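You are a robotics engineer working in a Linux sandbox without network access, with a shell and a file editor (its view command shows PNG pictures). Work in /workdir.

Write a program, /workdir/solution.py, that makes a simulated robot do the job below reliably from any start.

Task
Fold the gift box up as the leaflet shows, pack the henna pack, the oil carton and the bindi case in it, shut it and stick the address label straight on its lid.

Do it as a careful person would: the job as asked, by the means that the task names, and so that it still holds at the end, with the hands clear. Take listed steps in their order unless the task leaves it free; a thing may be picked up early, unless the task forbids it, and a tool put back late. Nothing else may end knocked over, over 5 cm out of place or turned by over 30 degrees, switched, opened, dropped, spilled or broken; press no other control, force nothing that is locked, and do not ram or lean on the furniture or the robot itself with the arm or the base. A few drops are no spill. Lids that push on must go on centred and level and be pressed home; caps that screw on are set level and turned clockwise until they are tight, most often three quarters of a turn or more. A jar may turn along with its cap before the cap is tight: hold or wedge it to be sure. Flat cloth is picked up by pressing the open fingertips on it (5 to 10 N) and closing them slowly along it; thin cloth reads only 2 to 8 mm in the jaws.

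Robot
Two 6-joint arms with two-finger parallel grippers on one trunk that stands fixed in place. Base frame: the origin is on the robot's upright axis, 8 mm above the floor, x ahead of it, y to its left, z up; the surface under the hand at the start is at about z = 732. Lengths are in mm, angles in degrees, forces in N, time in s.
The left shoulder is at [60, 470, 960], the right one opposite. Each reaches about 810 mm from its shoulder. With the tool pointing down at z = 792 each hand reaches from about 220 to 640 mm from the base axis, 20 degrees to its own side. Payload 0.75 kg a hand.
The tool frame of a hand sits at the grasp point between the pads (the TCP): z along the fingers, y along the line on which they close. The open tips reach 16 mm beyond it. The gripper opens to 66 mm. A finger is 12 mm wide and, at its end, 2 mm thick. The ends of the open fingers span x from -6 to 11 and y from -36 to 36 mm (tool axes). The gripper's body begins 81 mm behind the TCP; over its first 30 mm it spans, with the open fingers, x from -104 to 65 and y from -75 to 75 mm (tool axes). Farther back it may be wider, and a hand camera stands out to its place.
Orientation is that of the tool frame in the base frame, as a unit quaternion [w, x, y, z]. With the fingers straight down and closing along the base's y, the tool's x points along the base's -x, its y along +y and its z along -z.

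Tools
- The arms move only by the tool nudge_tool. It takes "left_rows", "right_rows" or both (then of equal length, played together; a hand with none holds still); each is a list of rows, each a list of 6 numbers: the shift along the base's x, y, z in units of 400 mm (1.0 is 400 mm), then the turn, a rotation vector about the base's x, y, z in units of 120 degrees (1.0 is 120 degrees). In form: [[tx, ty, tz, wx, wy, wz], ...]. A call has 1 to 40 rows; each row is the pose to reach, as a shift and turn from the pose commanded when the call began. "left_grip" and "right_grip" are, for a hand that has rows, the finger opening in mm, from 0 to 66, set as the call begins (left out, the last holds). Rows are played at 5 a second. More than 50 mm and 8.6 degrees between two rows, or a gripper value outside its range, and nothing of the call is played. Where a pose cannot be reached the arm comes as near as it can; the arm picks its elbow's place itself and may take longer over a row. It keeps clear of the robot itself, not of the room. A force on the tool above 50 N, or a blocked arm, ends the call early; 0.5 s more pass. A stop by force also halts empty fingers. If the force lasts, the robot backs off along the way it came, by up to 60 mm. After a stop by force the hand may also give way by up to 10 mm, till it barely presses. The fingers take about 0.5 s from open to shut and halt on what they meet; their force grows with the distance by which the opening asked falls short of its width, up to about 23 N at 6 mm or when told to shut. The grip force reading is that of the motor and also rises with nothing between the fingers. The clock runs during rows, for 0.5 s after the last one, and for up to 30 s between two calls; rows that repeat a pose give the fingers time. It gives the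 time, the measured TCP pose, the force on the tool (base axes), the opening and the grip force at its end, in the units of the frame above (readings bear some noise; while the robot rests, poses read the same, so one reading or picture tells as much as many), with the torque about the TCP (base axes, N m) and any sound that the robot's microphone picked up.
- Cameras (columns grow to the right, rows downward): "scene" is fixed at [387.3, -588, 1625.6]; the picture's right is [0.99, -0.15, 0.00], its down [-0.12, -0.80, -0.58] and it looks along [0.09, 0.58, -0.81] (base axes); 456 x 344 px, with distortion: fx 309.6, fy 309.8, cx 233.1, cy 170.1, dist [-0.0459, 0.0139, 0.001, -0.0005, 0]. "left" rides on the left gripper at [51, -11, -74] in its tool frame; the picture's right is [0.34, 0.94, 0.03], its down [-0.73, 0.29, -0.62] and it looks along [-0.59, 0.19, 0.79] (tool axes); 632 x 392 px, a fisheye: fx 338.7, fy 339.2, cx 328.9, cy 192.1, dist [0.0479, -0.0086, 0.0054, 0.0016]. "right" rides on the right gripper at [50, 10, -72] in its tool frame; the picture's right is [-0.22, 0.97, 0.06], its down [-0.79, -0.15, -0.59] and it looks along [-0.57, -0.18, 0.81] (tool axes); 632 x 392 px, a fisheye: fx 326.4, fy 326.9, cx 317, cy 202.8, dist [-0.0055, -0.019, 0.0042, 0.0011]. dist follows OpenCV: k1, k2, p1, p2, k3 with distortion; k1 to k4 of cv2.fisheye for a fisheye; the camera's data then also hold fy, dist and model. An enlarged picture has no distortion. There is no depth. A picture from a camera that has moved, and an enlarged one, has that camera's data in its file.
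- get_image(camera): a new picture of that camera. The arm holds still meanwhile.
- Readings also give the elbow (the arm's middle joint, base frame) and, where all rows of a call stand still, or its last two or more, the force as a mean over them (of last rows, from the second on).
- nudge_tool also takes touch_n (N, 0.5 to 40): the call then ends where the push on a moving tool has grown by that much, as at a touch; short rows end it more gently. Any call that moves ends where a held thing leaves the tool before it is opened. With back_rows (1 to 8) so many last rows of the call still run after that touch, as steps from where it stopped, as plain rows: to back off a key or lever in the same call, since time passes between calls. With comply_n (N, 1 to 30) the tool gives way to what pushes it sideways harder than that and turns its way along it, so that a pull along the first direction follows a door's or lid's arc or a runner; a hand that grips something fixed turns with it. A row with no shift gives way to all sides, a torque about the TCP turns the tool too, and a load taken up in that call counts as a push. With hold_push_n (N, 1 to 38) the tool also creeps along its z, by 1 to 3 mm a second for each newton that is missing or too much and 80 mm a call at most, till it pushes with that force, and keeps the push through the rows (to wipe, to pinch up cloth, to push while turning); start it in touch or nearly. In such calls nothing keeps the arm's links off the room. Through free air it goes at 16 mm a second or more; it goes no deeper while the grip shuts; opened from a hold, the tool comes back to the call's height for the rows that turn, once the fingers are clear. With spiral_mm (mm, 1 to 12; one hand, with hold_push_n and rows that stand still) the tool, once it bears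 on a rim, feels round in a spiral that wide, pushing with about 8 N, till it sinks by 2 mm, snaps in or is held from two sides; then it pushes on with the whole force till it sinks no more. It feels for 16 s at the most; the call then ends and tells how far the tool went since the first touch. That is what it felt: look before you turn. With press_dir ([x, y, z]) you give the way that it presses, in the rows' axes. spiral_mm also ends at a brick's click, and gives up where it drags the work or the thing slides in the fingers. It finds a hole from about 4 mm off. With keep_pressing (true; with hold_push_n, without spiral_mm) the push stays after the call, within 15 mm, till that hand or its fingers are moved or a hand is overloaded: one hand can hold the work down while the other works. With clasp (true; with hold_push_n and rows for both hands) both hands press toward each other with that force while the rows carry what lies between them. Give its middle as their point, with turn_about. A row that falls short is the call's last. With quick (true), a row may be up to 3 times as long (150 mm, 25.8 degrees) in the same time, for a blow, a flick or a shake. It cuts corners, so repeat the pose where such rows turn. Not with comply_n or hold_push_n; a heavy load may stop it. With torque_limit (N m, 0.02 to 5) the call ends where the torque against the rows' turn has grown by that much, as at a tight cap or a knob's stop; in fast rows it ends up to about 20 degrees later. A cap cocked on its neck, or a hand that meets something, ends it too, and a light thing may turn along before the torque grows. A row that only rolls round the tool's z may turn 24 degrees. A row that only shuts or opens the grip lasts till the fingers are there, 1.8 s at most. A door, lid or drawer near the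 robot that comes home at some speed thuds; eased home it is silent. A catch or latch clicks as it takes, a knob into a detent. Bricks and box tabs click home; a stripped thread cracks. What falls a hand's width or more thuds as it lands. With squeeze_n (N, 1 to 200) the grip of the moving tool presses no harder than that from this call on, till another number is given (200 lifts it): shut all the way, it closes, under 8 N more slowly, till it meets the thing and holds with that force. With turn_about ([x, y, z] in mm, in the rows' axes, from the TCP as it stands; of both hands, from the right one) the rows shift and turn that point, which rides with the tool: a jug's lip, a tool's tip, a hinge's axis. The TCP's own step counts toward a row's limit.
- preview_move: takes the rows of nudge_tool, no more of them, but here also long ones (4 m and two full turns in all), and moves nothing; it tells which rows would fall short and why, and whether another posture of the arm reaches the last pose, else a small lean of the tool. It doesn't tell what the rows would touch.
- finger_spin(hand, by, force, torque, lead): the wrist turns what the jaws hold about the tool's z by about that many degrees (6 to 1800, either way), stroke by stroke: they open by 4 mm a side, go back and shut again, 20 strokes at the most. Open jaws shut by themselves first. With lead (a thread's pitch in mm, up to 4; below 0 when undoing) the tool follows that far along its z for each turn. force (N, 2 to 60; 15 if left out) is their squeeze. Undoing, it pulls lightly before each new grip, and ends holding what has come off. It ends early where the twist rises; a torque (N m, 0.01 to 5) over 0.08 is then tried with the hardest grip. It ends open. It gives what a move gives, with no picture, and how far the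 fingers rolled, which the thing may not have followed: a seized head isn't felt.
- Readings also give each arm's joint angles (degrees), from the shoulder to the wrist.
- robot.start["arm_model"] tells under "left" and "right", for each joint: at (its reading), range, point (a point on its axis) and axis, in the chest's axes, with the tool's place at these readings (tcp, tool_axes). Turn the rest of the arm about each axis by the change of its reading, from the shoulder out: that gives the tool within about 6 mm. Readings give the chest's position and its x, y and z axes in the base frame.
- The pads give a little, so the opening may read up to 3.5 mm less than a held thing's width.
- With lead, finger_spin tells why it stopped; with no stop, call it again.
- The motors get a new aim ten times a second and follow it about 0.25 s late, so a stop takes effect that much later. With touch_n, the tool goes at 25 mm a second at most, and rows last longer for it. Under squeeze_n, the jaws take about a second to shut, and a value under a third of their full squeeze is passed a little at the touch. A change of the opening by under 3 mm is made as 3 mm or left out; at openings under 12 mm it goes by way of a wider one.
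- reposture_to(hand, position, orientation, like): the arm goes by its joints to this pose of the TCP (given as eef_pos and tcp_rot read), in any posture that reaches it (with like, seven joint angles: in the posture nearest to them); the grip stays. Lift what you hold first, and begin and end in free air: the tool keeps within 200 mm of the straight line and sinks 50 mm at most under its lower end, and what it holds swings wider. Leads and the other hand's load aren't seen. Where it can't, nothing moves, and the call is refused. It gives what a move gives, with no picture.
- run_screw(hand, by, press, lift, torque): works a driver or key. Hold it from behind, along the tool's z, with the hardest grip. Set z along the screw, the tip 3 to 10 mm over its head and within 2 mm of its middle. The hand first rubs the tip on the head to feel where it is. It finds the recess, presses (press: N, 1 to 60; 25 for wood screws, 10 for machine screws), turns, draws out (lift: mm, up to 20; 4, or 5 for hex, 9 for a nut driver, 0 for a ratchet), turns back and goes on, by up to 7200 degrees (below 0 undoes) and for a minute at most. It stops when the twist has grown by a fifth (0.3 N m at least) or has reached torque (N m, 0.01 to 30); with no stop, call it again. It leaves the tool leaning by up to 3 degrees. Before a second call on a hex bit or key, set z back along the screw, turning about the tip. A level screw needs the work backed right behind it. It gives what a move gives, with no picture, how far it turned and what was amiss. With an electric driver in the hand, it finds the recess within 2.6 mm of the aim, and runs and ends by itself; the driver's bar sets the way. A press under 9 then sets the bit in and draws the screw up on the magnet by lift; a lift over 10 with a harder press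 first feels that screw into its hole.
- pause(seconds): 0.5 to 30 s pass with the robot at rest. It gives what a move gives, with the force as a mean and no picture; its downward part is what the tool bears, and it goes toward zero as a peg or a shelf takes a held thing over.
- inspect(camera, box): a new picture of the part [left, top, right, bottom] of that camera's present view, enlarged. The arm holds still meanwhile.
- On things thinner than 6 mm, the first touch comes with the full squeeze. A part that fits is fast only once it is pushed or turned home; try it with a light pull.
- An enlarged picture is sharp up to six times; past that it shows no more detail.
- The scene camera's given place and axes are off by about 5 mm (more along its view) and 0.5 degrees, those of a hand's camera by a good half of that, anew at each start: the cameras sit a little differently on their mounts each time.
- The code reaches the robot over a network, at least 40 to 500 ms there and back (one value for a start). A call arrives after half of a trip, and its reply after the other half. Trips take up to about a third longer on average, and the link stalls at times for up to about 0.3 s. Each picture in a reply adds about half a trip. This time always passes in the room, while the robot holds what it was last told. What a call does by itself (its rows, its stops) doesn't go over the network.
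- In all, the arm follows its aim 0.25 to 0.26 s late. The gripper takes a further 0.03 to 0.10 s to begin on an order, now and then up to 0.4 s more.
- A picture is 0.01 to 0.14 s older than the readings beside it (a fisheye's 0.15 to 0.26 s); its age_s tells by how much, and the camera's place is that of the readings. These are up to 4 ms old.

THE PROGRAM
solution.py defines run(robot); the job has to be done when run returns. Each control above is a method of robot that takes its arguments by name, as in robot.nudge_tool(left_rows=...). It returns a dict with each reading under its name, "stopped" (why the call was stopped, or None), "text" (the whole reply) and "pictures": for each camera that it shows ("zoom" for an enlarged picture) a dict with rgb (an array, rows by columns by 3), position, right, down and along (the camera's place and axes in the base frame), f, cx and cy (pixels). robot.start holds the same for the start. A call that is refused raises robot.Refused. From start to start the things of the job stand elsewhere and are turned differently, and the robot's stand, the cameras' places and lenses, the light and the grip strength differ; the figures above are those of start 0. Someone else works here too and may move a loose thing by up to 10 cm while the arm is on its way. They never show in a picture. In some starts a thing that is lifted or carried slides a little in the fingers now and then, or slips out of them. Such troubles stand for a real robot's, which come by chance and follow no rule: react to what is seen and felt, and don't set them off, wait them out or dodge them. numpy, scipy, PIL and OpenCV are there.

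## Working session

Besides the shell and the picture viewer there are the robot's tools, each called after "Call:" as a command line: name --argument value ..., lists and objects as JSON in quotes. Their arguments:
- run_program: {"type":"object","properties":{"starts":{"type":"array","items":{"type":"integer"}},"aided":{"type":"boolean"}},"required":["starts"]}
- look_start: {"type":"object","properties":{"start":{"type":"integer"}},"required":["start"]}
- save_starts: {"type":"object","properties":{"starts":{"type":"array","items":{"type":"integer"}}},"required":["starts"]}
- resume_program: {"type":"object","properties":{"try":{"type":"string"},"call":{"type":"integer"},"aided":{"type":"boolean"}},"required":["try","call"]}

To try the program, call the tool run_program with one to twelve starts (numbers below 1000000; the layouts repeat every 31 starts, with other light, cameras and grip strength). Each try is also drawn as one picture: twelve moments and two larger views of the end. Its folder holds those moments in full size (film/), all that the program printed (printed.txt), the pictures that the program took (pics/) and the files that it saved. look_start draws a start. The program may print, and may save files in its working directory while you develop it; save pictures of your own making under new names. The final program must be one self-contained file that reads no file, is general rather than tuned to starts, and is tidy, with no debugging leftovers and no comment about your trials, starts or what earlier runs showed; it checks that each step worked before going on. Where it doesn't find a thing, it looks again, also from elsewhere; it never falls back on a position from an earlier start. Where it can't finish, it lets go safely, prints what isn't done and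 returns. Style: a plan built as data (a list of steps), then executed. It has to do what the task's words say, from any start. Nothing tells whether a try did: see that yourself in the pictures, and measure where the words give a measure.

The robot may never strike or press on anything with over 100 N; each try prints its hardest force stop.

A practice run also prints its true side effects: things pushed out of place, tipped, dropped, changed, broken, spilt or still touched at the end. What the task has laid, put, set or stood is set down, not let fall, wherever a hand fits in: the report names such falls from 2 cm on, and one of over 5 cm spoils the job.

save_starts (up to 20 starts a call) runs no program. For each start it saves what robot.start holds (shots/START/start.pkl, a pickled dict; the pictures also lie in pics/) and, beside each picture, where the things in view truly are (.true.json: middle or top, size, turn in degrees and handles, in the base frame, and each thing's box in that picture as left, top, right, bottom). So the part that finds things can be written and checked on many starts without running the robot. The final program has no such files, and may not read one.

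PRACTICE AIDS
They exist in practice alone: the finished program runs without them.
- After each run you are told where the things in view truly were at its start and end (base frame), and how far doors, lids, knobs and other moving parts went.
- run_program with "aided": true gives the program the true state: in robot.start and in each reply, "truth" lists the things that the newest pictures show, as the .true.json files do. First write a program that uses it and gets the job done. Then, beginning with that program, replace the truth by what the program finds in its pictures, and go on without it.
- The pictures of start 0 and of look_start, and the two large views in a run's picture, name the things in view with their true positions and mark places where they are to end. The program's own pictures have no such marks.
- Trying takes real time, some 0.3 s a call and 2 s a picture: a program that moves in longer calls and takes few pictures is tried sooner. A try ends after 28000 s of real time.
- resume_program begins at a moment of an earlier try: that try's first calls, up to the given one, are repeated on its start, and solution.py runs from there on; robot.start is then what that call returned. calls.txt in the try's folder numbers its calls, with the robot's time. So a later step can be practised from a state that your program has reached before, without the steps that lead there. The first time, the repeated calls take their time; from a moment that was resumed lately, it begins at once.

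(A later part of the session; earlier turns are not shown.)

```bash
cd /workdir && sed -n 520,1080p solution.py
```

```text
CARD = 3.0
HALF_OUTLINE = [
    (-93.8, 0), (-94.6, 3.8), (-96.7, 7.1), (-100, 9.2), (-103.7, 10), (-103.7, 85), (-101.6, 85), (-100, 106.7),
    (-85.9, 131.4), (-58.3, 131.4), (-54.3, 127.4), (-52.3, 127.4), (-52.3, 141.4), (-48.4, 141.4), (-45.4, 197.5),
    (-8, 197.5), (-7, 200.2), (7, 200.2), (8, 197.5), (45.4, 197.5), (48.4, 141.4), (52.3, 141.4), (52.3, 127.4),
    (54.3, 127.4), (58.3, 131.4), (85.9, 131.4), (100, 106.7), (101.6, 85), (103.5, 85), (103.5, 77), (105.8, 77),
    (108.8, 88.5), (118, 100), (133, 111.8), (148.5, 120), (181.5, 120), (196.1, 77), (203, 77), (203, 72), (229, 72),
    (236.5, 70), (242.8, 65.3), (247.2, 59), (249.2, 51.7), (249.2, 0)]
OUTLINE = np.array(HALF_OUTLINE + [(x, -y) for x, y in HALF_OUTLINE[-2:0:-1]])


def search_blank(view, height):
    return search_outline([(view, view.pinkness())], OUTLINE, height, range(-60, 61, 3), 4.0, 2.0)


def fit_blank(view, guess, reaches=(30, 20, 12, 7, 4, 3)):
    """The flat blank's pose in the camera's frame, and how many outline points agree with it."""
    pink = view.pinkness()
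    points, normals = edge_points(OUTLINE)
    points[:, 2] = CARD
    pose = compose(invert(view.pose), guess)
    for reach in reaches:
        seen = apply(pose, points)
        pixels = view.pixels(seen)
        along = unit(view.pixels(apply(pose, points + 0.5 * np.cross(UP, normals))) - pixels)
        out = np.c_[-along[:, 1], along[:, 0]]
        shift, strength = steepest_drop(pink, pixels, out, reach)
        if np.sum(strength > 0) < 30:
            return pose, 0
        use = strength > 0.4 * np.percentile(strength[strength > 0], 70)
        target, out, seen = (pixels + out * shift[:, None])[use], out[use], seen[use]
        centre = seen.mean(0)

        def nudge(x):
            return centre + x[3:] - matrix_of(x[:3]) @ centre, matrix_of(x[:3])

        fit = least_squares(lambda x: np.sum((view.pixels(apply(nudge(x), seen)) - target) * out, 1),
                            np.zeros(6), loss="cauchy", f_scale=max(0.4, reach / 8), max_nfev=20)
        pose = compose(nudge(fit.x), pose)
    return pose, int(np.sum(np.abs(fit.fun) < 0.8))



# ---------------------------------------------------------------- the box as hinged panels

def both_halves(half):
    return half + [(x, -y) for x, y in half[::-1]]


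def list_panels():
    """Name: (parent, a point on its crease, the way it lies from there when flat, its flat outline)."""
    ear = [(54.3, 85), (101.6, 85), (100, 106.7), (85.9, 131.4), (58.3, 131.4), (54.3, 127.4)]
    wing = [(105.8, 77), (108.8, 88.5), (118, 100), (133, 111.8), (148.5, 120), (181.5, 120), (196.1, 77)]
    panels = {
        "floor": (None, None, None, both_halves([(-51.6, 88.3), (51.6, 88.3)])),
        "front": ("floor", (-51.6, 0), (-1, 0), both_halves([(-94.2, 3), (-98.5, 8.4), (-103.7, 10), (-103.7, 85), (-51.6, 85)])),
        "back": ("floor", (51.6, 0), (1, 0), both_halves([(51.6, 85), (104.6, 85)])),
        "lid": ("back", (104.6, 0), (1, 0), both_halves([(104.6, 77), (202.6, 77)])),
        "flap": ("lid", (202.6, 0), (1, 0), both_halves([(202.6, 72), (229, 72), (236.5, 70), (242.8, 65.3), (247.2, 59), (249.2, 51.7)]))}
    for side, s in SIDE.items():
        for name, parent, y, outline in (
                ("front ear", "front", 85, [(-x, y) for x, y in ear]),
                ("back ear", "back", 85, ear),
                ("wing", "lid", 77, wing),
                ("outer", "floor", 88.3, [(-52.3, 88.3), (52.3, 88.3), (52.3, 141.4), (-52.3, 141.4)]),
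                ("top", side + " outer", 141.4, [(-48.4, 141.4), (48.4, 141.4), (48, 147.9), (-48, 147.9)]),
                ("inner", side + " top", 147.9, [(-48, 147.9), (48, 147.9), (45.4, 197.5), (-45.4, 197.5)])):
            panels[f"{side} {name}"] = parent, (0, s * y), (0, s), [(x, s * y) for x, y in outline]
    return panels


PANELS = list_panels()


def panel_poses(angles):
    """For each panel, the pose that takes it from the flat blank to its place in the box's frame."""
    poses = {"floor": (np.zeros(3), np.eye(3))}
    for name, (parent, point, flat, _) in list(PANELS.items())[1:]:
        turn, pivot = matrix_of(angles.get(name, 0.0) * vec(flat[1], -flat[0], 0)), vec(*point, CARD / 2)
        poses[name] = compose(poses[parent], (pivot - turn @ pivot, turn))
    return poses


def within(polygon, points):
    """Which points lie inside a flat polygon."""
    a = np.asarray(polygon, float)
    b, x, y = np.roll(a, -1, 0), points[:, :1], points[:, 1:2]
    crossings = ((a[:, 1] > y) != (b[:, 1] > y)) & (x < a[:, 0] + (y - a[:, 1]) * (b[:, 0] - a[:, 0]) / (b[:, 1] - a[:, 1] + 1e-9))
    return crossings.sum(1) % 2 == 1


class Edges:
    """Those points on the panels' rims at which a view should show pink card ending."""

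    RIMS = [edge_points(outline, 5, 4) for *_, outline in PANELS.values()]
    PANEL = np.concatenate([np.full(len(points), i) for i, (points, _) in enumerate(RIMS)])
    POINTS, OUTWARD = (np.vstack(column) for column in zip(*RIMS))
    CUT = ~within(OUTLINE, POINTS + OUTWARD) | ((np.abs(np.abs(POINTS[:, 0]) - 53.3) < 1.1) & (np.abs(POINTS[:, 1]) > 88))
    CLEAR = 0.022

    def __init__(self, view, box, angles):
        self.view = view
        poses = [compose(box, pose) for pose in panel_poses(angles).values()]
        eyes = np.array([apply(invert(pose), view.pose[0]) for pose in poses])
        sight = unit(eyes[self.PANEL] - self.POINTS)
        self.points, self.use = self.POINTS + CARD * UP * (sight[:, 2:] > 0), slice(None)
        points, outward, _ = self.placed(box, angles)
        hidden, backed = np.abs(sight[:, 2]) < 0.15, np.zeros(len(points), bool)
        for i, (pose, eye, (*_, outline)) in enumerate(zip(poses, eyes, PANELS.values())):
            for reach in (-1.5, 3.5):
                ray = apply(invert(pose), points + reach * outward) - eye
                share = (CARD * (eye[2] > 0) - eye[2]) / (ray[:, 2] + 1e-9)
                hit = within(outline, eye + share[:, None] * ray) & (share > 0) & (self.PANEL != i)
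                hidden |= hit & ((1 - share) * np.linalg.norm(ray, axis=1) > 1)
                backed |= hit & (reach > 0)
        cut_face = self.CUT & (np.sum(sight * self.OUTWARD, 1) > 0.3)
        self.use = np.flatnonzero(~hidden & (cut_face | ~backed) & (apply(invert(view.pose), points)[:, 2] > 20))

    def placed(self, box, angles):
        positions, rotations = (np.array(column)[self.PANEL[self.use]] for column in zip(*panel_poses(angles).values()))
        points, outward, tangents = (np.einsum("nij,nj->ni", box[1] @ rotations, v[self.use])
                                     for v in (self.points, self.OUTWARD, np.cross(UP, self.OUTWARD)))
        return points + apply(box, positions), outward, tangents

    def evidence(self, box, angles):
        """For each point: up to 1 where its edge shows, down to -1 where it is missing, 0 where the robot hides it."""
        if not len(self.use):
            return np.zeros(0)
        fading = self.view.fading(*self.view.rims(*self.placed(box, angles)), np.arange(-2.0, 3)).max(1)
        return np.nan_to_num(np.clip((fading / self.CLEAR - 1) / 0.6, -1, 1))


def agreement(views, box, angles):
    return np.concatenate([Edges(view, box, angles).evidence(box, angles) for view in views])


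def search_box(views, box, angles):
    """Rough place of a box that has been pushed aside."""
    shifts = np.array(list(itertools.product(range(-120, 121, 6), range(-120, 121, 6), (0,))))
    images, found = [view.pinkness() for view in views], []
    for turn in range(-30, 31, 5):
        turned, scores = (box[0], rz(turn) @ box[1]), np.zeros(len(shifts))
        for view, image in zip(views, images):
            points, outward, _ = Edges(view, turned, angles).placed(turned, angles)
            inner, outer = (sample(image, view.project((points + d * outward)[::2] + shifts[:, None])) for d in (-5, 5))
            scores += np.nan_to_num(np.clip(inner - outer, -0.1, 0.1)).sum(1)
        found.append((scores.max(), scores.argmax(), turn))
    _, best, turn = max(found)
    return box[0] + shifts[best], rz(turn) @ box[1]


def refine_box(views, box, angles, free, reaches=(12, 8, 5, 3, 3)):
    """Fit the box's place and the angles of the free panels to the nearest edges."""
    def state(x):
        return (box[0] + vec(*x[:2], 0), rz(x[2]) @ box[1]), dict(angles, **{name: angles.get(name, 0) + d for name, d in zip(free, x[3:])})

    x = np.zeros(3 + len(free))
    for reach in reaches:
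        matches, offsets = [], np.arange(-reach - 1, reach + 1.01, 0.5)
        for view in views:
            edges = Edges(view, *state(x))
            if len(edges.use):
                pixels, across = view.rims(*edges.placed(*state(x)))
                shift, strength = strongest(np.sqrt(np.nan_to_num(view.fading(pixels, across, offsets))), offsets, reach)
                found = strength ** 2 > Edges.CLEAR
                edges.use = edges.use[found]
                matches.append((edges, (pixels + across * shift[:, None])[found], across[found]))

        def misfit(x):
            rows = [np.sum((edges.view.project(edges.placed(*state(x))[0]) - target) * across, 1) for edges, target, across in matches]
            return np.concatenate(rows + [x / 8])

        x = least_squares(misfit, x, loss="cauchy", f_scale=max(0.8, reach / 5), max_nfev=6).x
    return state(x)


def track_box(views, box, angles, ranges):
    """The box's place and its panels' angles, of which those named may lie anywhere in their ranges."""
    for _ in range(2):
        box, angles = refine_box(views, box, angles, [], (12, 7, 4))
        for name, (low, high) in ranges.items():
            best = max(sweep(low, high, 5), key=lambda a: agreement(views, box, dict(angles, **{name: a})).sum() - abs(a - angles.get(name, 0)) / 40)
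            angles = dict(angles, **{name: best})
    refined = refine_box(views, box, angles, list(ranges), (5, 3, 3))
    return refined if agreement(views, *refined).sum() > agreement(views, box, angles).sum() - 20 else (box, angles)


# ---------------------------------------------------------------- the gifts, their board and the label

HENNA, OIL, BINDI, BOARD, LABEL = "henna pack", "oil carton", "bindi case", "gift board", "address label"
FEEDER_HEIGHT, BOARD_RIM = 75.0, 7.0
USUAL_SIZES = {HENNA: vec(124, 29, 17), OIL: vec(69, 23, 22), BINDI: vec(48, 39, 16), BOARD: vec(226, 145, 8), LABEL: vec(78, 55, 0.2)}
CORNERS = np.array(list(itertools.product((-0.5, 0.5), repeat=3)))


@functools.lru_cache(maxsize=40)
def shade(view, name):
    """An image that is higher on a thing than around it; NaN on the robot."""
    levels = np.log(view.smooth() + 12)
    if name != LABEL:
        levels = cv2.morphologyEx(levels, cv2.MORPH_OPEN, np.ones((5, 5)))
    red, blue = levels[..., 0] - levels[..., 1], levels[..., 2] - levels[..., 1]
    image = {HENNA: np.clip(2 * np.minimum(0.02 - red, -0.1 - blue), 0, 0.3),
             BINDI: np.clip(red - 0.35, 0, 0.3),
             OIL: np.clip(np.minimum(-0.45 - blue, 0.9 - 3 * np.abs(red - 0.22)), 0, 0.3),
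             BOARD: 0.5 * levels[..., 2] - levels[..., 0], LABEL: 0.25 * levels[..., 2] - 0.5 * np.clip(red, 0.05, 0.45)}[name]
    image = cv2.morphologyEx(image, cv2.MORPH_CLOSE, np.ones((5, 5)))
    return np.where(view.fingers | (view.dark() & (name == BOARD)), np.nan, image)


def tinted(view, name, card):
    """An image that is 1 where a gift's colour shows, judged against some points on the pink card."""
    levels = np.where(view.fingers, np.nan, np.moveaxis(np.log(view.smooth() + 12), -1, 0))
    red, green, blue = (level - np.nanmedian(sample(level, view.project(card))) for level in levels)
    r, b = red - green, blue - green
    found = {HENNA: (r < -0.4) & (red < -0.45), OIL: (b < -0.45) & (red > -0.2) & (r < 0.1), BINDI: (r > 0.25) & (r + red > 0.35)}
    return found[name].astype(np.float32)


class Block:
    """A thing with square corners: its pose, with x along its longest side, and its size."""

    def __init__(self, name, pose, size):
        self.name, self.pose, self.size = name, pose, size

    @property
    def corners(self):
        return apply(self.pose, CORNERS * self.size)

    def changed(self, x):
        """Shifted, turned and grown in its own axes; it grows upward from where it rests."""
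        return Block(self.name, compose(self.pose, (x[:3] + x[8] / 2 * UP, matrix_of(x[3:6]))), self.size + x[6:])

    def outline(self, view):
        """Points on its outline in a view, as blends of its corners, and the outward normals there."""
        pixels = view.project(self.corners)
        hull = cv2.convexHull(pixels.astype(np.float32), returnPoints=False)[:, 0]
        blends, normals = [], []
        for i, j in zip(hull, np.roll(hull, -1)):
            side = pixels[j] - pixels[i]
            for share in np.linspace(0, 1, int(np.clip(np.linalg.norm(side) / 5, 2, 24)) + 1)[1:-1]:
                blends.append(np.eye(8)[i] * (1 - share) + np.eye(8)[j] * share)
                normals.append(unit(vec(side[1], -side[0])))
        return np.reshape(blends, (-1, 8)), np.reshape(normals, (-1, 2))


def search_block(views, name, size, bottom, near, radius):
    """The likeliest place of a thing that rests at a height."""
    outline = both_halves([(-size[0] / 2, size[1] / 2), (size[0] / 2, size[1] / 2)])
    top, rotation = search_outline([(view, shade(view, name)) for view in views], outline, bottom + size[2],
                                   range(-90, 90, 5), 2 + size[1] / 75, 1.3, near, radius)
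    return Block(name, (top - size[2] / 2 * UP, rotation), size)


def fit_block(views, guess, spread, reaches=(18, 12, 8, 5, 4)):
    """Fit a thing to its outline in the views; gives it and, for each view, the share of the outline that agrees."""
    x, spread = np.zeros(9), vec(*spread)
    for reach in reaches:
        matches, block = [], guess.changed(x * spread)
        for view in views:
            blends, normals = block.outline(view)
            pixels = view.project(blends @ block.corners)
            shift, strength = steepest_drop(shade(view, guess.name), pixels, normals, reach)
            found = strength > 0.008
            matches.append((view, blends[found], (pixels + normals * shift[:, None])[found], normals[found], len(found)))

        def misses(x):
            corners = guess.changed(x * spread).corners
            return [np.sum((view.project(blends @ corners) - target) * normals, 1) for view, blends, target, normals, _ in matches]

        x = least_squares(lambda x: np.concatenate(misses(x) + [x] * 4), x, loss="cauchy", f_scale=max(1, reach / 4), max_nfev=8).x
    return guess.changed(x * spread), vec(*(np.sum(np.abs(miss) < 2.5) / match[-1] for miss, match in zip(misses(x), matches)))


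def match_block(views, name, table, near):
    """A thing near a place, if two views bear it out. A gift may also lie off its board, or on its side."""
    size, board = USUAL_SIZES[name], USUAL_SIZES[BOARD][2]
    ways = {BOARD: [(size, 0)], LABEL: [(size, FEEDER_HEIGHT)]}.get(name, itertools.product((size, size[[0, 2, 1]]), (board, 0)))
    spread = (8, 8, 2, 0.01, 0.01, 8, 0.5, 0.5, 0.01) if name == LABEL else (6, 6, 0.01, 0.01, 0.01, 8, *(size * (0.05, 0.04, 0.02)))
    found = []
    for rank, (size, bottom) in enumerate(ways):
        block, shares = fit_block(views, search_block(views, name, size, table + bottom, near, 110), spread)
        found.append((np.sort(shares)[-2:].mean() - 0.08 * rank, block))
    share, block = max(found, key=lambda entry: entry[0])
    return block if share > 0.55 else None


# ---------------------------------------------------------------- calibration

NOMINAL_TABLE = 740.0
# Bearing from the shoulder, lean along it, lean across it, roll, and the camera's distance from the blank.
CALIBRATION_VIEWS = [(0, 0, 0, -50, 300), (0, -30, 0, -70, 230), (0, -35, -25, -30, 210), (0, 5, -20, -20, 230),
                     (0, 10, 0, 15, 200), (0, -30, 0, 0, 200), (0, -25, 25, 35, 230), (0, -5, 25, -20, 200),
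                     (0, -20, 15, -95, 220), (0, -15, -15, -120, 240)]


def viewpoint(rig, hand, target, rotation, distance):
    """The fingertip pose from which the hand's camera sees a point, clear of the fingers."""
    position, axes = rig.mounts[hand]
    ray = unit(axes @ vec(0, -0.2, 1))
    return target - rotation @ (position + distance * ray), rotation


def find_blank(rig):
    """Look for the flat blank from above, with either hand and from several places."""
    for hand, x, y in (("right", 310, -80), ("left", 310, 120), ("right", 360, -200), ("left", 380, 60)):
        rig.move({hand: [(vec(x, y, 1020), ry(10) @ DOWN)], OTHER[hand]: [rest_pose(OTHER[hand])]}, 160)
        view = rig.look(hand)
        seen, agreeing = fit_blank(view, search_blank(view, NOMINAL_TABLE))
        if agreeing > 110:
            position = compose(view.pose, seen)
            return position[0], rz(yaw_of(position))
    raise Failed("the flat box is nowhere to be seen")


def rest_pose(hand):
    return vec(330, 380 * SIDE[hand], 1000), rz(-20 * SIDE[hand]) @ DOWN


def survey_blank(rig, hand, blank):
    """See the blank from many postures: a list of (joint angles, the blank's pose in the camera)."""
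    arm, s, shots = rig.arms[hand], -SIDE[hand], []
    target = apply(blank, vec(55, 0, 0))
    bearing = atan2(*(target - shoulder(hand))[1::-1])
    for swing, lean, tilt, roll, distance in CALIBRATION_VIEWS:
        for extra in range(0, 40, 5):
            rotation = rz(bearing + s * swing) @ ry(lean - extra) @ rx(s * tilt) @ rz(s * roll) @ DOWN
            position, _ = viewpoint(rig, hand, target, rotation, distance)
            position[2] = max(position[2], blank[0][2] + 110)
            position[0] += max(0, 260 - (position - 215 * rotation[:, 2])[0], 260 - position[0])
            if arm.joints_for((position, rotation))[2] > 45:
                break
        rig.move({hand: [(position, rotation)]}, 150, dwell=1)
        arm.remember()
        view = rig.look(hand)
        seen, agreeing = fit_blank(view, blank)
        if agreeing < 100:
            seen, agreeing = fit_blank(view, search_blank(view, blank[0][2]))
        if agreeing >= 90:
            shots.append((arm.q, seen))
    rig.move({hand: [rest_pose(hand)]}, 160)
    arm.remember()
    return shots


def solve_calibration(rig, shots, blank):
    """Fit both arms' joint errors, their cameras' mounts and the blank's pose to the shots."""
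    spread = np.r_[0.7, 0.7, 0.8, 1.5, 2.0, 2.5, 0.001, 0.05, 0.15, 0.3, 0.3, 0.001, [1.5] * 3, [3.0] * 3, [0.3] * 3]
    usual = np.zeros(21)
    usual[8] = 0.15
    mounts = rig.given_mounts
    marks = np.array([[-60, 110, 0], [-60, -110, 0], [180, 0, 0]], float)

    def adopt(x):
        for hand, own in zip(HANDS, x[4:].reshape(2, -1) * spread + usual):
            arm = rig.arms[hand]
            arm.offset, arm.flex, arm.shift = own[:6], own[6:12], own[12:15]
            rig.mounts[hand] = mounts[hand][0] + own[15:18], matrix_of(own[18:]) @ mounts[hand][1]
        return blank[0] + x[:3], rz(x[3]) @ blank[1]

    def errors(x):
        pose, rows = adopt(x), []
        for hand in HANDS:
            for q, seen in shots[hand]:
                points = np.vstack([marks, invert(seen)[0] * 0.6])
                camera = compose(rig.arms[hand].tip_at(q), rig.mounts[hand])
                rows.append((apply(compose(camera, seen), points) - apply(pose, points)).ravel())
        return np.array(rows)

    x = np.zeros(46)
    for scale in (6.0, 1.5):
        x = least_squares(lambda x: np.r_[scale * np.arcsinh(errors(x).ravel() / 0.8 / scale), x[4:]], x, max_nfev=5).x
    misses = np.sqrt(np.mean(errors(x) ** 2, 1))
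    return adopt(x), misses


# ---------------------------------------------------------------- what each stage asks of the box's place

# In the box's frame: the outlines that must clear the gift board and the taller label feeder, the points that must lie
# on the table, and the farthest place of a wrist (of the nearer hand, if none is named). Then the box's x and y ranges.
Needs = collections.namedtuple("Needs", "low high footing hand wrist xs ys")
TABLE_SLANT = 14  # the most by which the table's edge, which the blank clears at first, is taken to run askew
FLOOR = both_halves([(-46, 82), (46, 82)])
AROUND_WALLS = both_halves([(-100, 150), (60, 150)])
AROUND_BLANK = [(-115, -200), (-80, -272), (20, -272), (40, -232), (125, -215), (135, -150), (250, -130),
                (250, 130), (135, 150), (125, 215), (30, 260), (-45, 260), (-115, 200)]
FOR_FOLDING = Needs(OUTLINE, AROUND_BLANK, [(-113, 29), (-113, -29), (-30, -205)], None, (115, 66, 195), (369, 380), (-100, 100))
FOR_LEFT_WALL = Needs([(-46, -82), (46, -82), (46, 195), (0, 215), (-45, 215)], AROUND_WALLS,
                      FLOOR + [(-30, 205)], "right", (-55, 85, 280), (360, 390), (-100, 100))
FOR_PACKING = Needs(both_halves([(-46, 85), (52, 95)]), AROUND_WALLS, FLOOR, "left", (-57, -25, 300), (362, 385), (-60, 40))
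FOR_SHUTTING = Needs(FLOOR, AROUND_WALLS, FLOOR, None, (0, 90, 280), (362, 380), (-45, 45))


# ---------------------------------------------------------------- moves in the box's frame

MIRROR = {"left": np.eye(3), "right": np.diag([1.0, -1, 1])}
NO_PUSH = (0, 0, 0)
GRASP_HEIGHT = 5.0
GENTLE_GRIP = 3.5
KEPT_SHARE = 0.6  # of the angle at which a crease was held
LID_MIDDLE, LID_HEIGHT = 2.0, 52.5


def attitude(back=0.0, out=0.0, roll=0.0):
    """A left hand that leans toward the box's front and to its own side.

    At roll 0 it closes along y, at roll -90 along x with its camera on the outer side.
    """
    return matrix_of([-out, -back, 0]) @ rz(roll) @ DOWN


def at(point, rotation, finger=(0, 0, 0), push=NO_PUSH):
    """The waypoint that puts a spot on the fingertips at a point, pushing there."""
    return vec(*point) - rotation @ vec(*finger), rotation, vec(*push)


def nearer_hand(pose):
    return "left" if pose[0][1] > 0 else "right"


def each(hands):
    return (hands,) if hands in HANDS else hands


def sweep(first, last, step=10.0):
    return np.linspace(first, last, int(np.ceil(abs(last - first) / step)) + 1)


class Hinge:
    """A crease through a point; its panel points one way when flat and another when folded square."""

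    def __init__(self, point, flat, square=(0, 0, 1)):
        self.point, self.flat, self.square = vec(*point), vec(*flat), vec(*square)

    def along(self, angle):
        return self.flat * cos(angle) + self.square * sin(angle)

    def onward(self, angle):
        return self.along(angle + 90)

    def behind(self, angle, radius, depth=CARD / 2):
        return self.point + radius * self.along(angle) - depth * self.onward(angle)


class Job:
    """The robot at work. Waypoints are written for the left hand and mirrored for the right one."""

    def __init__(self, rig):
        self.rig, self.arms = rig, rig.arms
        self.box = self.first_place = None
        self.angles = dict.fromkeys(PANELS, 0.0)
        self.things = {}
        self.clicked = set()
        self.slides, self.stroke_length, self.firmness = 0, np.inf, 1.0
        self.clings = self.pressed_home = False

    @property
    def near(self):
        return nearer_hand(self.box)

    def placed(self, hand, waypoint, frame=None):
        m, frame, (position, rotation, push) = MIRROR[hand], frame or self.box, waypoint
        return *compose(frame, (m @ position, m @ rotation @ m)), frame[1] @ m @ push

    def move(self, hands, path, speed=100.0, grip=None, dwell=0, frame=None, **options):
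        """Follow waypoints. A hand that holds the box down braces it against the other hand's push."""
        paths = {hand: [self.placed(hand, waypoint, frame) for waypoint in path] for hand in each(hands)}
        grips = None if grip is None else dict.fromkeys(paths, grip)
        for hand, arm in self.arms.items():
            if hand not in paths and arm.push[2] < -20:
                paths[hand] = [(*arm.goal, vec(*-0.7 * push[:2], arm.push[2])) for _, _, push in paths[OTHER[hand]]]
        self.rig.move(paths, speed, grips, dwell, **options)

    def unplaced(self, hand, pose, frame=None):
        m, (position, rotation) = MIRROR[hand], compose(invert(frame or self.box), pose)
        return m @ position, m @ rotation @ m

    def where(self, hand, finger=(0, 0, 0)):
        return apply(self.unplaced(hand, self.arms[hand].tip), finger)

    def wait(self, seconds):
        self.rig.robot.pause(seconds=seconds)

    def rise(self, hand, height):
        position, rotation = self.unplaced(hand, self.arms[hand].goal)
        if position[2] < height:
            self.move(hand, [at(position, rotation), at((*position[:2], height), rotation)], 120)

    def stand_by(self, hand, roll=-90):
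        self.rise(hand, 75)
        self.move(hand, [at((-15, 175, 125), attitude(10, 20, roll))], 150)
        self.arms[hand].trim()

    def is_free(self, hand, tip):
        return self.arms[hand].reaches(tip, 4) and clearance(tip, BODY) > 13

    def can_follow(self, hand, path, frame=None):
        return all(self.is_free(hand, self.placed(hand, waypoint, frame)[:2]) for waypoint in path)

    def obstacles(self):
        """Points on the robot's body and on the box."""
        poses = panel_poses(self.angles).values()
        return np.vstack([BODY] + [apply(compose(self.box, pose), points[::2]) for pose, (points, _) in zip(poses, Edges.RIMS)])

    def travel(self, hand, target, height, grip=None, load=0.0):
        """Go by the joints from above where the hand is to above a pose, over whatever is in the way."""
        arm, top, obstacles = self.arms[hand], self.box[0][2] + height, self.obstacles()
        ends = [arm.joints_for((vec(*position[:2], max(position[2], top)), rotation)) for position, rotation in (arm.goal, target[:2])]
        path = [arm.tip_at(q) for q in np.linspace(*ends, int(np.abs(ends[1] - ends[0]).max() / 5) + 2)]
        for position, rotation in path:
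            position[2] = max(position[2], top)
            while clearance((position, rotation), obstacles, load) < 10:
                position[2] += 10
        for (position, rotation), z in zip(path, ndi.maximum_filter1d([position[2] for position, _ in path], 3)):
            if arm.reaches((vec(*position[:2], z), rotation), 1):
                position[2] = z
        self.rig.move({hand: path}, 160, None if grip is None else {hand: grip})

    def rest(self, hands):
        for hand in each(hands):
            self.travel(hand, rest_pose(hand), 110)

    def draw_back(self):
        """Let go, and take each hand out of the work along its fingers."""
        for hand, arm in self.arms.items():
            position, rotation = arm.tip
            for distance, grips in ((3, None), (4, {hand: min(66, arm.width + 20)}), (45, None)):
                pose = position - distance * rotation[:, 2], rotation
                if arm.reaches(pose):
                    self.rig.move({hand: [pose]}, 60, grips, 1, squeeze_n=200)

    # ------------------------------------------------------------ looking

    def calibrate(self):
        """Learn both arms' errors and the table's height from pictures of the flat blank."""
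        rig = self.rig
        blank = find_blank(rig)
        rig.move({hand: [rest_pose(hand)] for hand in HANDS}, 160)
        shots = {hand: survey_blank(rig, hand, blank) for hand in HANDS}
        if min(map(len, shots.values())) < 7:
            raise Failed("too few pictures show the flat box")
        blank, misses = solve_calibration(rig, shots, blank)
        if np.sum(misses > 1.8) > 3:
            raise Failed("the pictures of the flat box disagree")
        for arm in self.arms.values():
            arm.learn_servo()
        self.box = self.first_place = blank

    def look_round(self, hand, target, distance):
        """Pictures of a place, each from as new a direction as the arm allows."""
        arm, obstacles, choices, rays = self.arms[hand], self.obstacles(), [], [vec(0, 0, 1)]
        bearing = atan2(*(target - shoulder(hand))[1::-1])
        for lean, tilt, roll in itertools.product(range(-30, 50, 15), range(-30, 31, 15), (-110, -70, -30, 10, 50, 90)):
            tip = viewpoint(self.rig, hand, target, rz(bearing) @ ry(lean) @ rx(tilt) @ rz(roll * SIDE[hand]) @ DOWN, distance)
            q, ray = arm.joints_for(tip), unit(target - compose(tip, self.rig.mounts[hand])[0])
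            if (ray[2] < -0.72 and tip[0][2] > self.box[0][2] + 105 and abs(q[3]) < 80
                    and arm.reaches(tip, 9) and clearance(tip, obstacles) > 30):
                choices.append((tip, q, ray))
        while choices:
            merits = [min(45, *(acos(ray @ other) for other in rays)) - 0.3 * acos(-ray[2]) - 0.06 * np.abs(q - arm.q).sum()
                      for _, q, ray in choices]
```

```bash
cd /workdir && sed -n 1080,1500p solution.py
```

```text
                      for _, q, ray in choices]
            tip, _, ray = choices.pop(int(np.argmax(merits)))
            rays.append(ray)
            self.travel(hand, tip, 105, grip=66)
            self.rig.move({hand: [tip]})
            yield self.rig.look(hand)

    def overview(self, hand, y):
        """Two pictures of the table on a hand's own side."""
        self.rest(hand)
        views = []
        for x, lean in ((250, 22), (380, 8)):
            self.rig.move({hand: [(vec(x, y * SIDE[hand], 1030), rz(-20 * SIDE[hand]) @ ry(lean) @ DOWN)]}, 160, {hand: 66}, 1)
            views.append(self.rig.look(hand))
        return views

    def likely_places(self, hand, name):
        """Where a thing was last seen, where a gift shows on the board, then where pictures from above suggest it."""
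        if name in self.things:
            yield self.things.pop(name).pose[0]
        size, bottom = USUAL_SIZES[name], self.box[0][2] + {BOARD: 0, LABEL: FEEDER_HEIGHT}.get(name, USUAL_SIZES[BOARD][2])
        if name not in (BOARD, LABEL):
            board = self.things[BOARD].pose[0]
            yield search_block(itertools.islice(self.look_round(hand, board, 270), 3), name, size, bottom, board, 120).pose[0]
        for y in (340, 220, 430):
            yield search_block(self.overview(hand, y), name, size, bottom, (430, (y - 40) * SIDE[hand]), 280).pose[0]

    def find(self, name):
        hand = "right" if name == LABEL else "left"
        for place in self.likely_places(hand, name):
            views = []
            for view in itertools.islice(self.look_round(hand, place, 300 if name == BOARD else 210), 3):
                views.append(view)
                block = len(views) > 1 and match_block(views, name, self.box[0][2], place)
                if block:
                    self.things[name] = block
                    return block
        raise Failed(f"the {name} is nowhere to be seen")

    def survey(self, expected):
        """Learn the box's place and its panels' angles from both sides and from the front; gives the pictures."""
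        ranges = {name: (0, 92 if name == "lid" else 110) if name in expected else (angle - 10, angle + 10)
                  for name, angle in self.angles.items()
                  if name in expected or (name in ("front", "back", "lid") and self.angles["back"] > 30)}
        angles = dict(self.angles, **expected)
        for hand in sorted(HANDS, key=lambda hand: -self.where(hand)[2]):
            self.stand_by(hand)
        self.rig.move({hand: [arm.goal] for hand, arm in self.arms.items()}, grips=dict.fromkeys(HANDS, 66), dwell=1)
        views = [self.rig.look(hand) for hand in HANDS]
        for hand in (self.near, OTHER[self.near]):
            self.move(hand, [at((-60, 45, 150), attitude(18, 5, -25))], 150, dwell=1)
            views.append(self.rig.look(hand))
            self.stand_by(hand)
            box, seen = track_box(views, self.box if len(views) == 3 else search_box(views, self.box, angles), angles, ranges)
            evidence = agreement(views, box, seen)
            if evidence.sum() > (0.35 if len(views) == 3 else 0.05) * np.count_nonzero(evidence):
                self.box, self.angles = box, seen
                return views
        raise Failed("the box does not look as it should")

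    def stands(self, expected, slack):
        """Whether panels are seen at the angles expected."""
        self.survey(expected)
        return all(abs(self.angles[name] - angle) <= slack for name, angle in expected.items())

    # ------------------------------------------------------------ making room

    def room(self, pose, low, high):
        """How far two sets of points in the box's frame keep from the gift board and from the label feeder."""
        board, feeder = self.things[BOARD], compose(self.things[LABEL].pose, (vec(32, 0, 0), np.eye(3)))
        return min((np.abs(apply(compose(invert(other), pose), points)) - half)[:, :2].max(1).min()
                   for other, half, points in ((board.pose, board.size / 2 + BOARD_RIM, low), (feeder, vec(71, 60, 0), high)))

    def better_place(self, needs):
        """A clearly better place for the box than its present one, or None. A blank that is hard to slide gets more leeway."""
        low, high = (np.vstack([edge_points(outline, 10)[0] * share for share in (0.6, 1)]) for outline in (needs.low, needs.high))
        footing = [(x, y, 0) for x, y in needs.footing]
        inland = np.array([rz(slant)[:, 0] for slant in sweep(-TABLE_SLANT, TABLE_SLANT, 1)]).T
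        table_edges = (apply(self.first_place, edge_points(OUTLINE, 5)[0]) @ inland).min(0)

        def cost(pose):
            (x, y, _), yaw, hand = pose[0], yaw_of(pose), needs.hand or nearer_hand(pose)
            stretch = np.linalg.norm(apply(pose, MIRROR[hand] @ needs.wrist) - shoulder(hand))
            overhang = (table_edges - apply(pose, footing) @ inland).max()
            faults = ((needs.xs[0] - x, 2.5), (x - needs.xs[1], 0.4), (needs.ys[0] - y, 1.5), (y - needs.ys[1], 1.5), (abs(y), 0.05),
                      (abs(yaw), 0.5), (abs(yaw + 2) - 6, 3), (stretch - 565, 1.5), (overhang - 3, 2.5), (14 - self.room(pose, low, high), 3))
            return sum(weight * max(0, fault) for fault, weight in faults)

        best = min(((vec(x, y, self.box[0][2]), rz(yaw)) for x in range(339, 406, 6) for y in range(-100, 101, 5) for yaw in (-12, -8, -4, 0, 4)),
                   key=lambda pose: cost(pose) + 0.1 * abs(pose[0][0] - 375))
        return best if cost(best) + 16 + (0 if self.clicked else 2 * self.slides ** 2) < cost(self.box) else None

    def make_room(self, needs):
        self.survey({})
        start, place = self.box, self.better_place(needs)
        if place:
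            (self.drag_box if self.clicked else self.slide_blank)(place)
            self.survey({})
            self.clings |= apart(start, self.box) < 0.35 * apart(start, place)

    def drag_box(self, place):
        """Draw the box to a place by a finished side wall."""
        hand = nearer_hand(blend(self.box, place, 0.5)) if "left" in self.clicked else "right"
        waypoint = self.take_wall(hand, 31)
        self.move(hand, [waypoint], 50, dwell=1, frame=place)
        self.box = place
        self.free_wall(hand)

    def slide_blank(self, place):
        """Slide the flat blank by the roomiest way: under the fingertips or, if it clings to the table, by two notches.

        Once the fingertips have dug in, the way is gone in short strokes.
        """
        start, rim = self.box, edge_points(OUTLINE, 8)[0]
        corners = [blend(start, place, 0.5)] + [(vec(a[0][0], b[0][1], a[0][2]), turned[1])
                                                for a, b in ((start, place), (place, start)) for turned in (start, place)]
        ways = [[blend(a, b, t) for a, b in ((start, corner), (corner, place)) for t in (0.25, 0.5, 0.75, 1)] for corner in corners]
        way = max(ways, key=lambda way: min(8, *(self.room(pose, rim, rim) for pose in way)))

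        def spot(hand, pose, point, force):
            """The hand leans so that the arm stays stretched: a folded arm digs its fingertips in as they slide."""
            point, r, _ = self.placed(hand, at(point, attitude(roll=70)), pose)
            ray = (point - shoulder(hand)) * (1, 1, 0)
            r = matrix_of(np.interp(np.linalg.norm(ray), (510, 650, 730), (8, -29, -44)) * np.cross(UP, unit(ray))) @ r
            return at(point - min(r[2] @ (x, y, 0) for x in (-5, 10) for y in (-2, 2)) * UP, r, push=-force * UP)

        def both(spots, speed, **options):
            self.rig.move({hand: [spot(hand, *values) for values in spots] for hand in HANDS}, speed, **options)

        def stroke(first, poses):
            both([(first, landing, 0), (first, landing, force), (first, seat, force)], 30)
            both([(pose, seat, force) for pose in poses] + [(poses[-1], seat, share * force) for share in (1, 0.8, 0.6, 0.4, 0.2, 0)], 45)
            both([(poses[-1], seat + z * UP, 0) for z in (1, 2, 3, 7)], 100)

        landing, seat, force = (vec(109, 104, 0), vec(105.5, 88, 0), 5) if self.clings else (vec(30, 125, CARD), vec(30, 125, CARD), 8)
        both([(start, landing + z * UP, 0) for z in (105, 9)], 150, grips=dict.fromkeys(HANDS, 0))
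        try:
            while way:
                count = max(1, sum(apart(self.box, pose) < self.stroke_length for pose in way))
                stroke(self.box, way[:count])
                self.box, way = way[count - 1], way[count:]
        except Failed:
            self.stroke_length = min(26, 0.7 * self.stroke_length)
            raise
        both([(place, seat + 72 * UP, 0)], 100)
        self.slides += 1

    # ------------------------------------------------------------ folding

    def pin(self, hand, x, y, spread, lean, force=30.0):
        """Hold the box down with the spread fingertips."""
        r, edge = attitude(0, lean, -90), (10, 0, 0)
        self.rise(hand, 40)
        self.move(hand, [at((x, y, z), r, edge) for z in (90, CARD + 9)], 150, grip=spread)
        self.move(hand, [at((x, y, CARD), r, edge, down * UP) for down in (0, -force)], 30)

    def raise_front(self):
        """Start the front wall's fold by the friction of one fingertip's lower corner on its cut edge."""
        def corner_first(a):
            return attitude(9, 16, -90) @ rz(np.interp(a, (20, 55), (11, 0)))

        hand, hinge, r, finger = self.near, Hinge((-51.6, 29, CARD / 2), (-1, 0, 0)), corner_first(0), (10, -33, 0)
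        radius, angle, inward, preloads = 52.1, 66, vec(1, 0, 0), self.firmness * vec(17, 14)
        edge = hinge.behind(0, radius)
        self.pin(OTHER[hand], 29, 10, 40, 45, force=35)
        for gap, height in ((4, 90), (1, 12)):
            outside = edge - gap * inward
            self.move(hand, [at(outside + z * UP, r, finger) for z in (height, 8)], 150, grip=66)
            self.move(hand, [at(outside, r, finger), at(outside, r, finger, -6 * UP)], 25)
            if self.where(hand, finger)[2] > edge[2] - 5:
                break
        else:
            raise Failed("the fingertip found no table beside the card")
        edge[2] = self.where(hand, finger)[2]
        for _ in range(4):
            self.move(hand, [at(edge, r, finger, share * preloads[0] * inward - down * UP)
                             for share, down in ((0, 6), (0.5, 7), (1, 6), (1, 5), (1, 4), (1, 3))], 15)
            given = (self.where(hand, finger) - edge) @ inward
            if given < 0.5:
                break
            if given > 14:
                raise Failed("the fingertip slid over the card")
            edge = edge + (given + 0.5) * inward
        hinge.point += edge - hinge.behind(0, radius)
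        path = [at(edge, r, finger, preloads[0] * inward - down * UP) for down in (2, 1)]
        for share in np.linspace(0, 1, 26):
            a = angle * (0.3 * share + 0.7 * share ** 2)
            push = 4.5 * np.tanh(a / 15) * hinge.onward(a) - np.interp(a, (28, angle), preloads) * hinge.along(a)
            path.append(at(hinge.behind(a, radius), corner_first(a), finger, push))
        self.move(hand, path, 80, dwell=6)
        slipped = (self.where(hand, finger) - hinge.behind(angle, radius)) @ inward > 5
        self.firmness = min(1.45, self.firmness + 0.25 * slipped)
        self.move(hand, [at(hinge.behind(a, distance), corner_first(angle), finger) for a, distance in ((50, 54), (45, 66))], 60)

    def crease_front(self):
        """Bend the front wall well past upright and hold it there, so that it springs back to about square."""
        hand, hinge, finger = self.near, Hinge((-51.6, 32, CARD / 2), (-1, 0, 0)), (8, -33, 0)
        self.pin(OTHER[hand], 45, 70, 66, 45)
        lean = np.clip((self.box[0][0] - 342) / 2, 4, 14)
        r = attitude(lean, 5, -90)
        self.move(hand, [at((-105, 32, 90), attitude(4, 5, -90), finger), at(hinge.behind(30, 70), r, finger)], 150, grip=66)
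        path = [at(hinge.behind(a, 44), attitude(max(0, lean - a / 8), min(22, 5 + a / 4), -90), finger, min(4.5, a / 15) * hinge.onward(a))
                for a in sweep(15, 140)]
        self.move(hand, [at(hinge.behind(10, 62), r, finger)] + path, 60)
        self.wait(10)
        r = attitude(0, 22, -90)
        self.move(hand, [at(hinge.behind(a, 46), r, finger, max(0, a - 100) / 10 * hinge.onward(a)) for a in sweep(125, 60)]
                  + [at((-80, 45, 80), r, finger)], 80)

    def raise_back(self):
        """Start the back wall's crease by tipping the floor up against it; then wrap a pad round the flap's side edge and lift."""
        hand, hinge, inward = self.near, Hinge((51.6, 72, CARD / 2), (1, 0, 0)), vec(0, -1, 0)
        pad, radius = (2, 33, -13), 163

        def wrapped(angle, wrap_angle, slant):
            along, onward = hinge.along(min(angle, 90)), hinge.onward(min(angle, 90))
            y = -inward * cos(wrap_angle) - onward * sin(wrap_angle)
            z = -along * cos(slant) - (onward * cos(wrap_angle) - inward * sin(wrap_angle)) * sin(slant)
            return np.column_stack([np.cross(y, z), y, z])

        def spot(a):
            wrap_angle, slant, preload = (np.interp(a, (7, 30, 60, 75, 90, 118), values) for values in
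                                          ((14, 25, 42, 58, 75, 80), (113, 90, 58, 46, 36, 34), (5, 4, 3, 2, 2, 1.5)))
            return at(hinge.behind(a, radius), wrapped(a, wrap_angle, slant), pad, preload * inward + 1.3 * hinge.onward(a))

        self.pin(OTHER[hand], 70, 58, 0, 48, force=28)
        hold = self.take_wall(hand, 35, 20)
        self.tip_up(hand, hold, sweep(5, 35, 5), 70)
        self.wait(1.5)
        self.tip_up(hand, hold, sweep(30, 0, 5), 70)
        self.pin(OTHER[hand], -9, 70, 26, 52, force=34)
        self.free_wall(hand)
        self.move(hand, [at(spot(7)[0] - 8 * inward + z * UP, spot(7)[1]) for z in (70, 25)], 150, grip=66)
        self.move(hand, [at(spot(7)[0] - 8 * inward, spot(7)[1])], 60)
        self.move(hand, [spot(7)], 25)
        self.move(hand, [spot(a) for a in sweep(15, 118, 8)], 80)
        self.wait(8)
        hinge, r = Hinge((51.6, 58, CARD / 2), (1, 0, 0)), attitude(0, 32, -90)
        self.move(hand, [at(hinge.behind(a, 156), r, (10, 33, 0)) for a in sweep(110, 48)]
                  + [at(hinge.behind(48, 156) + (0, 100, 0), r, (10, 33, 0))], 120)

    def crease_back(self):
        hand, hinge, r = self.near, Hinge((51.6, 58, CARD / 2), (1, 0, 0)), attitude(0, 32, -90)
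        self.pin(OTHER[hand], -8, 152, 26, 30)
        finger, first = (10, 25, 0), self.angles["back"] - 14
        self.move(hand, [at(hinge.behind(first, 156) + (0, y, 0), r, finger) for y in (110, 0)], 150, grip=50)
        self.move(hand, [at(hinge.behind(a, 156), r, finger, 1.3 * hinge.onward(a)) for a in sweep(first, 147)], 90)
        self.wait(10)
        self.move(hand, [at(hinge.behind(a, 156), r, finger) for a in sweep(135, 72)] + [at((75, 130, 200), r)], 120)

    def fold_ears(self, hand):
        """Turn in the two ears of a side, and crease them together with the open fingers."""
        self.pin(OTHER[hand], 0, 110, 60, 38)
        for wall in ("back", "front"):
            if self.angles[f"{hand} {wall} ear"] < 45:
                self.turn_ear(hand, wall)
        r = attitude(0, 52, -90)
        self.move(hand, [at((0, 150, 35), r)], 120, grip=58, dwell=1)
        self.move(hand, [at((0, y, z), r, push=(0, -push, 0)) for y, z, push in ((125, 21, 0), (92, 20, 3))], 50)
        self.move(hand, [at((0, 48, 18), r, push=(0, -5, 0))], 40, grip=66)
        self.wait(11)
        self.move(hand, [at((0, 90, 22), r), at((0, 120, 26), r), at((0, 160, 80), r)], 80)

    def turn_ear(self, hand, wall):
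        """The fingertips spiral inward and upward, so that their friction lifts the ear off the side strip."""
        upright, angle = Hinge((51.6, 85, CARD / 2), (1, 0, 0)), self.angles[wall]
        m = vec(1 if wall == "back" else -1, 1, 1)

        def spot(a, effort=0.0, shift=(0, 0, 0)):
            hinge = Hinge(m * upright.behind(angle, np.interp(a, (0, 55), (12, 20)), 0), (0, 1, 0), m * upright.onward(angle))
            r = attitude(0, np.interp(a, (45, 115), (35, 55) if wall == "back" else (28, 40)), -90)
            return at(hinge.behind(a, np.interp(a, (-32, 0, 55), (42, 38, 31)), 5) + shift, r, push=effort * hinge.onward(a))

        self.move(hand, [spot(-32, shift=(0, y, z)) for y, z in ((35, 35), (0, 7))], 150, grip=0)
        self.move(hand, [spot(-15)] + [spot(a, effort=1.7) for a in sweep(0, 115, 15)], 70, dwell=5)
        self.move(hand, [spot(85), spot(85, shift=(0, 65, 20))], 120)

    def land_on_ears(self):
        """Lay the flanks of the left hand's open fingers on the two left ears."""
        r, flank = attitude(0, 72, -90), (14.3, 0, -32)
        self.move("left", [at((-15, 115, 90), r, flank), at((0, 93, 65), r, flank)], 120, grip=40)
        self.move("left", [at((2, 91, 63), r, flank)], grip=62, dwell=2)
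        self.move("left", [at((2, 90, 53), r, flank), at((2, 90, 51), r, flank, -18 * UP)], 25)

    def draw_ears(self, last):
        """Draw the front and back walls upright by closing the fingers that lie on their ears."""
        r, flank = attitude(0, 72, -90), (14.3, 0, -32)
        for width in sweep(62, last, 11)[1:]:
            self.move("left", [at((1.5, 89, 49), r, flank, -18 * UP)], 25, grip=width, dwell=1)

    def square_walls(self):
        self.land_on_ears()
        self.draw_ears(35)
        self.wait(3)

    def raise_side(self, hand):
        """Tip the box onto its back edge, set a pad under the side strip's end, put the box down and swing the strip up."""
        holder, hinge = OTHER[hand], Hinge((-25, 88.3, CARD / 2), (0, 1, 0))
        r, tip, pad = attitude(5, 16, -166), (2, -33, 0), (2, -33, -13)
        hold = self.take_wall(holder, 20 if holder in self.clicked else 35)
        self.tip_up(holder, hold, (5, 10, 15), 30)
        self.move(hand, [at(hinge.behind(9, 120) + z * UP, r, pad) for z in (70, 0)], 150, grip=66)
        self.move(hand, [at(hinge.behind(9, 110), r, pad, -2.5 * hinge.along(9))], 25, dwell=1)
        self.press_down(holder, hold)
        self.move(hand, [at(hinge.behind(a, 109), r, pad, 1.2 * hinge.onward(a) - max(0, 4 - a / 20) * hinge.along(a))
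                         for a in sweep(11, 96, 8)], 80)
        self.wait(4)
        self.move(hand, [at(hinge.behind(a, 116), r, tip) for a in sweep(85, 60)] + [at((-22, 170, 125), r, tip)], 120)
        self.free_wall(holder)

    def roll_right_side(self):
        self.land_on_ears()
        self.stand_side("right")
        self.draw_ears(48)
        self.roll_side("right")
        self.pinch_side("right")

    def roll_left_side(self):
        self.press_down("right", self.take_wall("right", 12))
        self.stand_side("left")
        self.roll_side("left")
        self.free_wall("right")
        self.stand_by("right")
        self.pinch_side("left")

    def hooked(self, side):
        """Whether a side strip's end is already bent over."""
        return self.angles[side + " top"] + self.angles[side + " inner"] > 70

    def side_locked(self, side):
        """Whether a side wall was heard to click and is seen to stand."""
        square = {f"{side} {name}": 90 for name in ("outer", "top", "inner")}
        clicked, self.rig.heard_click = self.rig.heard_click, False
        if clicked:
            self.angles.update(square, **{f"{side} {wall} ear": 90 for wall in ("front", "back")}, front=89, back=89)
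        if clicked and self.stands({side + " outer": 90}, 13):
            self.clicked.add(side)
        else:
            self.survey(square)
        return side in self.clicked

    def take_wall(self, hand, height, lean=38):
        """Pinch the hand's side wall if that is finished, or else the front wall."""
        if hand in self.clicked:
            self.stand_by(hand, -160)
            points, r = [(-3, 85, z) for z in (72, height)], attitude(14, 0, -180)
        else:
            hinge, angle = Hinge((-51.6, 42, CARD / 2), (-1, 0, 0)), self.angles["front"]
            points, r = [hinge.behind(angle, z, 0) for z in (72, height)], ry(angle - 90) @ attitude(0, lean, -90)
        self.move(hand, [at(points[0], r)], 120, grip=26)
        self.move(hand, [at(points[1], r)], 80)
        self.rig.grip(hand, 0)
        return at(points[1], r)

    def tip_up(self, hand, hold, angles, speed):
        """Turn the floor about its back edge by the wall that the hand holds."""
        pivot = vec(51.6, 0, 0)
        self.move(hand, [at(*compose((pivot - ry(a) @ pivot, ry(a)), hold[:2])) for a in angles], speed)

    def press_down(self, hand, hold):
        position, r, _ = hold
        self.move(hand, [hold] + [at(position - 3 * UP, r, push=down * UP) for down in (0, -21)], 30)

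    def pin_wall(self, hands):
        """Press on a finished side wall's top, clear of the lid's way."""
        r, edge = attitude(0, 37, 0), (2, 2, 0)
        self.move(hands, [at((0, 86, z), r, edge) for z in (95, 64)], 150, grip=0, dwell=1)
        self.move(hands, [at((0, 86, 56), r, edge, down * UP) for down in (0, -21)], 30)

    def free_wall(self, hand):
        self.rig.move({hand: [(*self.arms[hand].tip, max(-5, self.arms[hand].push[2]) * UP)]})
        self.rig.grip(hand, 38)
        self.rise(hand, 75)

    def stand_side(self, hand):
        """Push a raised, straight side strip upright with the back of the inner finger, and open the fingers."""
        if self.hooked(hand):
            return
        r, outer = attitude(14, 12, -180), Hinge((-3, 88.3, CARD / 2), (0, 1, 0))
        self.move(hand, [at((-3, 192, 125), r), at(outer.behind(30, 122), r)], 150, grip=0)
        self.move(hand, [at(outer.behind(a, np.interp(a, (36, 72), (104, 102)), 5), r) for a in sweep(36, 72)], 60)
        self.move(hand, [at(outer.behind(88, 98, 5), r, (0, 26, 0))], 25, grip=52, dwell=1)

    def roll_side(self, hand):
        """Roll the strip's end over the ears and get the wall between the fingers."""
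        if self.hooked(hand):
            r, pad, outer = attitude(11, 20, -172), (0, -33, -9), Hinge((-3, 88.3, CARD / 2), (0, 1, 0))
            self.move(hand, [at((-3, 148, z), r, pad) for z in (95, 44)], 150, grip=66)
            self.move(hand, [at(outer.behind(a, 53), r, pad, 2.5 * outer.onward(a)) for a in sweep(52, 88)], 60)
        else:
            r, finger, top = attitude(14, 12, -180), (0, 26, 0), Hinge((-3, 85, 56), (0, 0, 1), (0, -1, 0))
            self.move(hand, [at(top.behind(a, 42 - a / 30, 3), r, finger, 2 * top.onward(min(a, 90))) for a in sweep(0, 120)], 60)
        for width, z, out in ((42, 32, 9), (36, 24, 6)):
            self.move(hand, [at((-3, 90.5, z), attitude(14, out, -180), (0, -width / 2, 0), -2 * UP)], 25, grip=width)

    def pinch_side(self, hand):
        """Pinch the wall at its foot, leaning inward so that the closing finger lifts the tab over the floor.

        Then rock the hand inward from new grips, which draws the inner wall down till its tab clicks.
        """
        def pinch(lean, push=0.0):
            return at((-3, 85, 12), attitude(14, lean, -180), push=-push * UP)

        inward = next((lean for lean in range(-10, -3) if self.arms[hand].reaches(self.placed(hand, pinch(lean))[:2], 1)), -3)
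        self.move(hand, [at((-3, 90.5, 11), attitude(14, 0, -180), (0, -18, 0), -2 * UP)], 25)
        for lean, width in ((max(-6, inward), 30), (max(-8, inward), 26), (inward, 26)):
            self.move(hand, [at((-3, 91, 11.5), attitude(14, lean, -180), (0, -width / 2, 0))], 25, grip=width, dwell=1)
            self.move(hand, [pinch(lean)], 25, grip=0, dwell=5)
            if self.arms[hand].width < 10.5:
                break
        for outward in (3, -2, 4, -1, 6, -3, 5, 6):
            if self.rig.heard_click:
                break
            self.rig.grip(hand, 15)
            self.move(hand, [pinch(outward)], 60, dwell=1)
            self.rig.grip(hand, 0)
            self.move(hand, [pinch(outward, 10)] + [pinch(inward, push) for push in (20, 20, 20, 5)], 30)
        if self.clicked and not self.rig.heard_click:
            self.pin_wall(OTHER[hand])
        self.rig.grip(hand, 30)
        self.move(hand, [at((-3, 85, 66), attitude(14, -4, -180))], 80)
```

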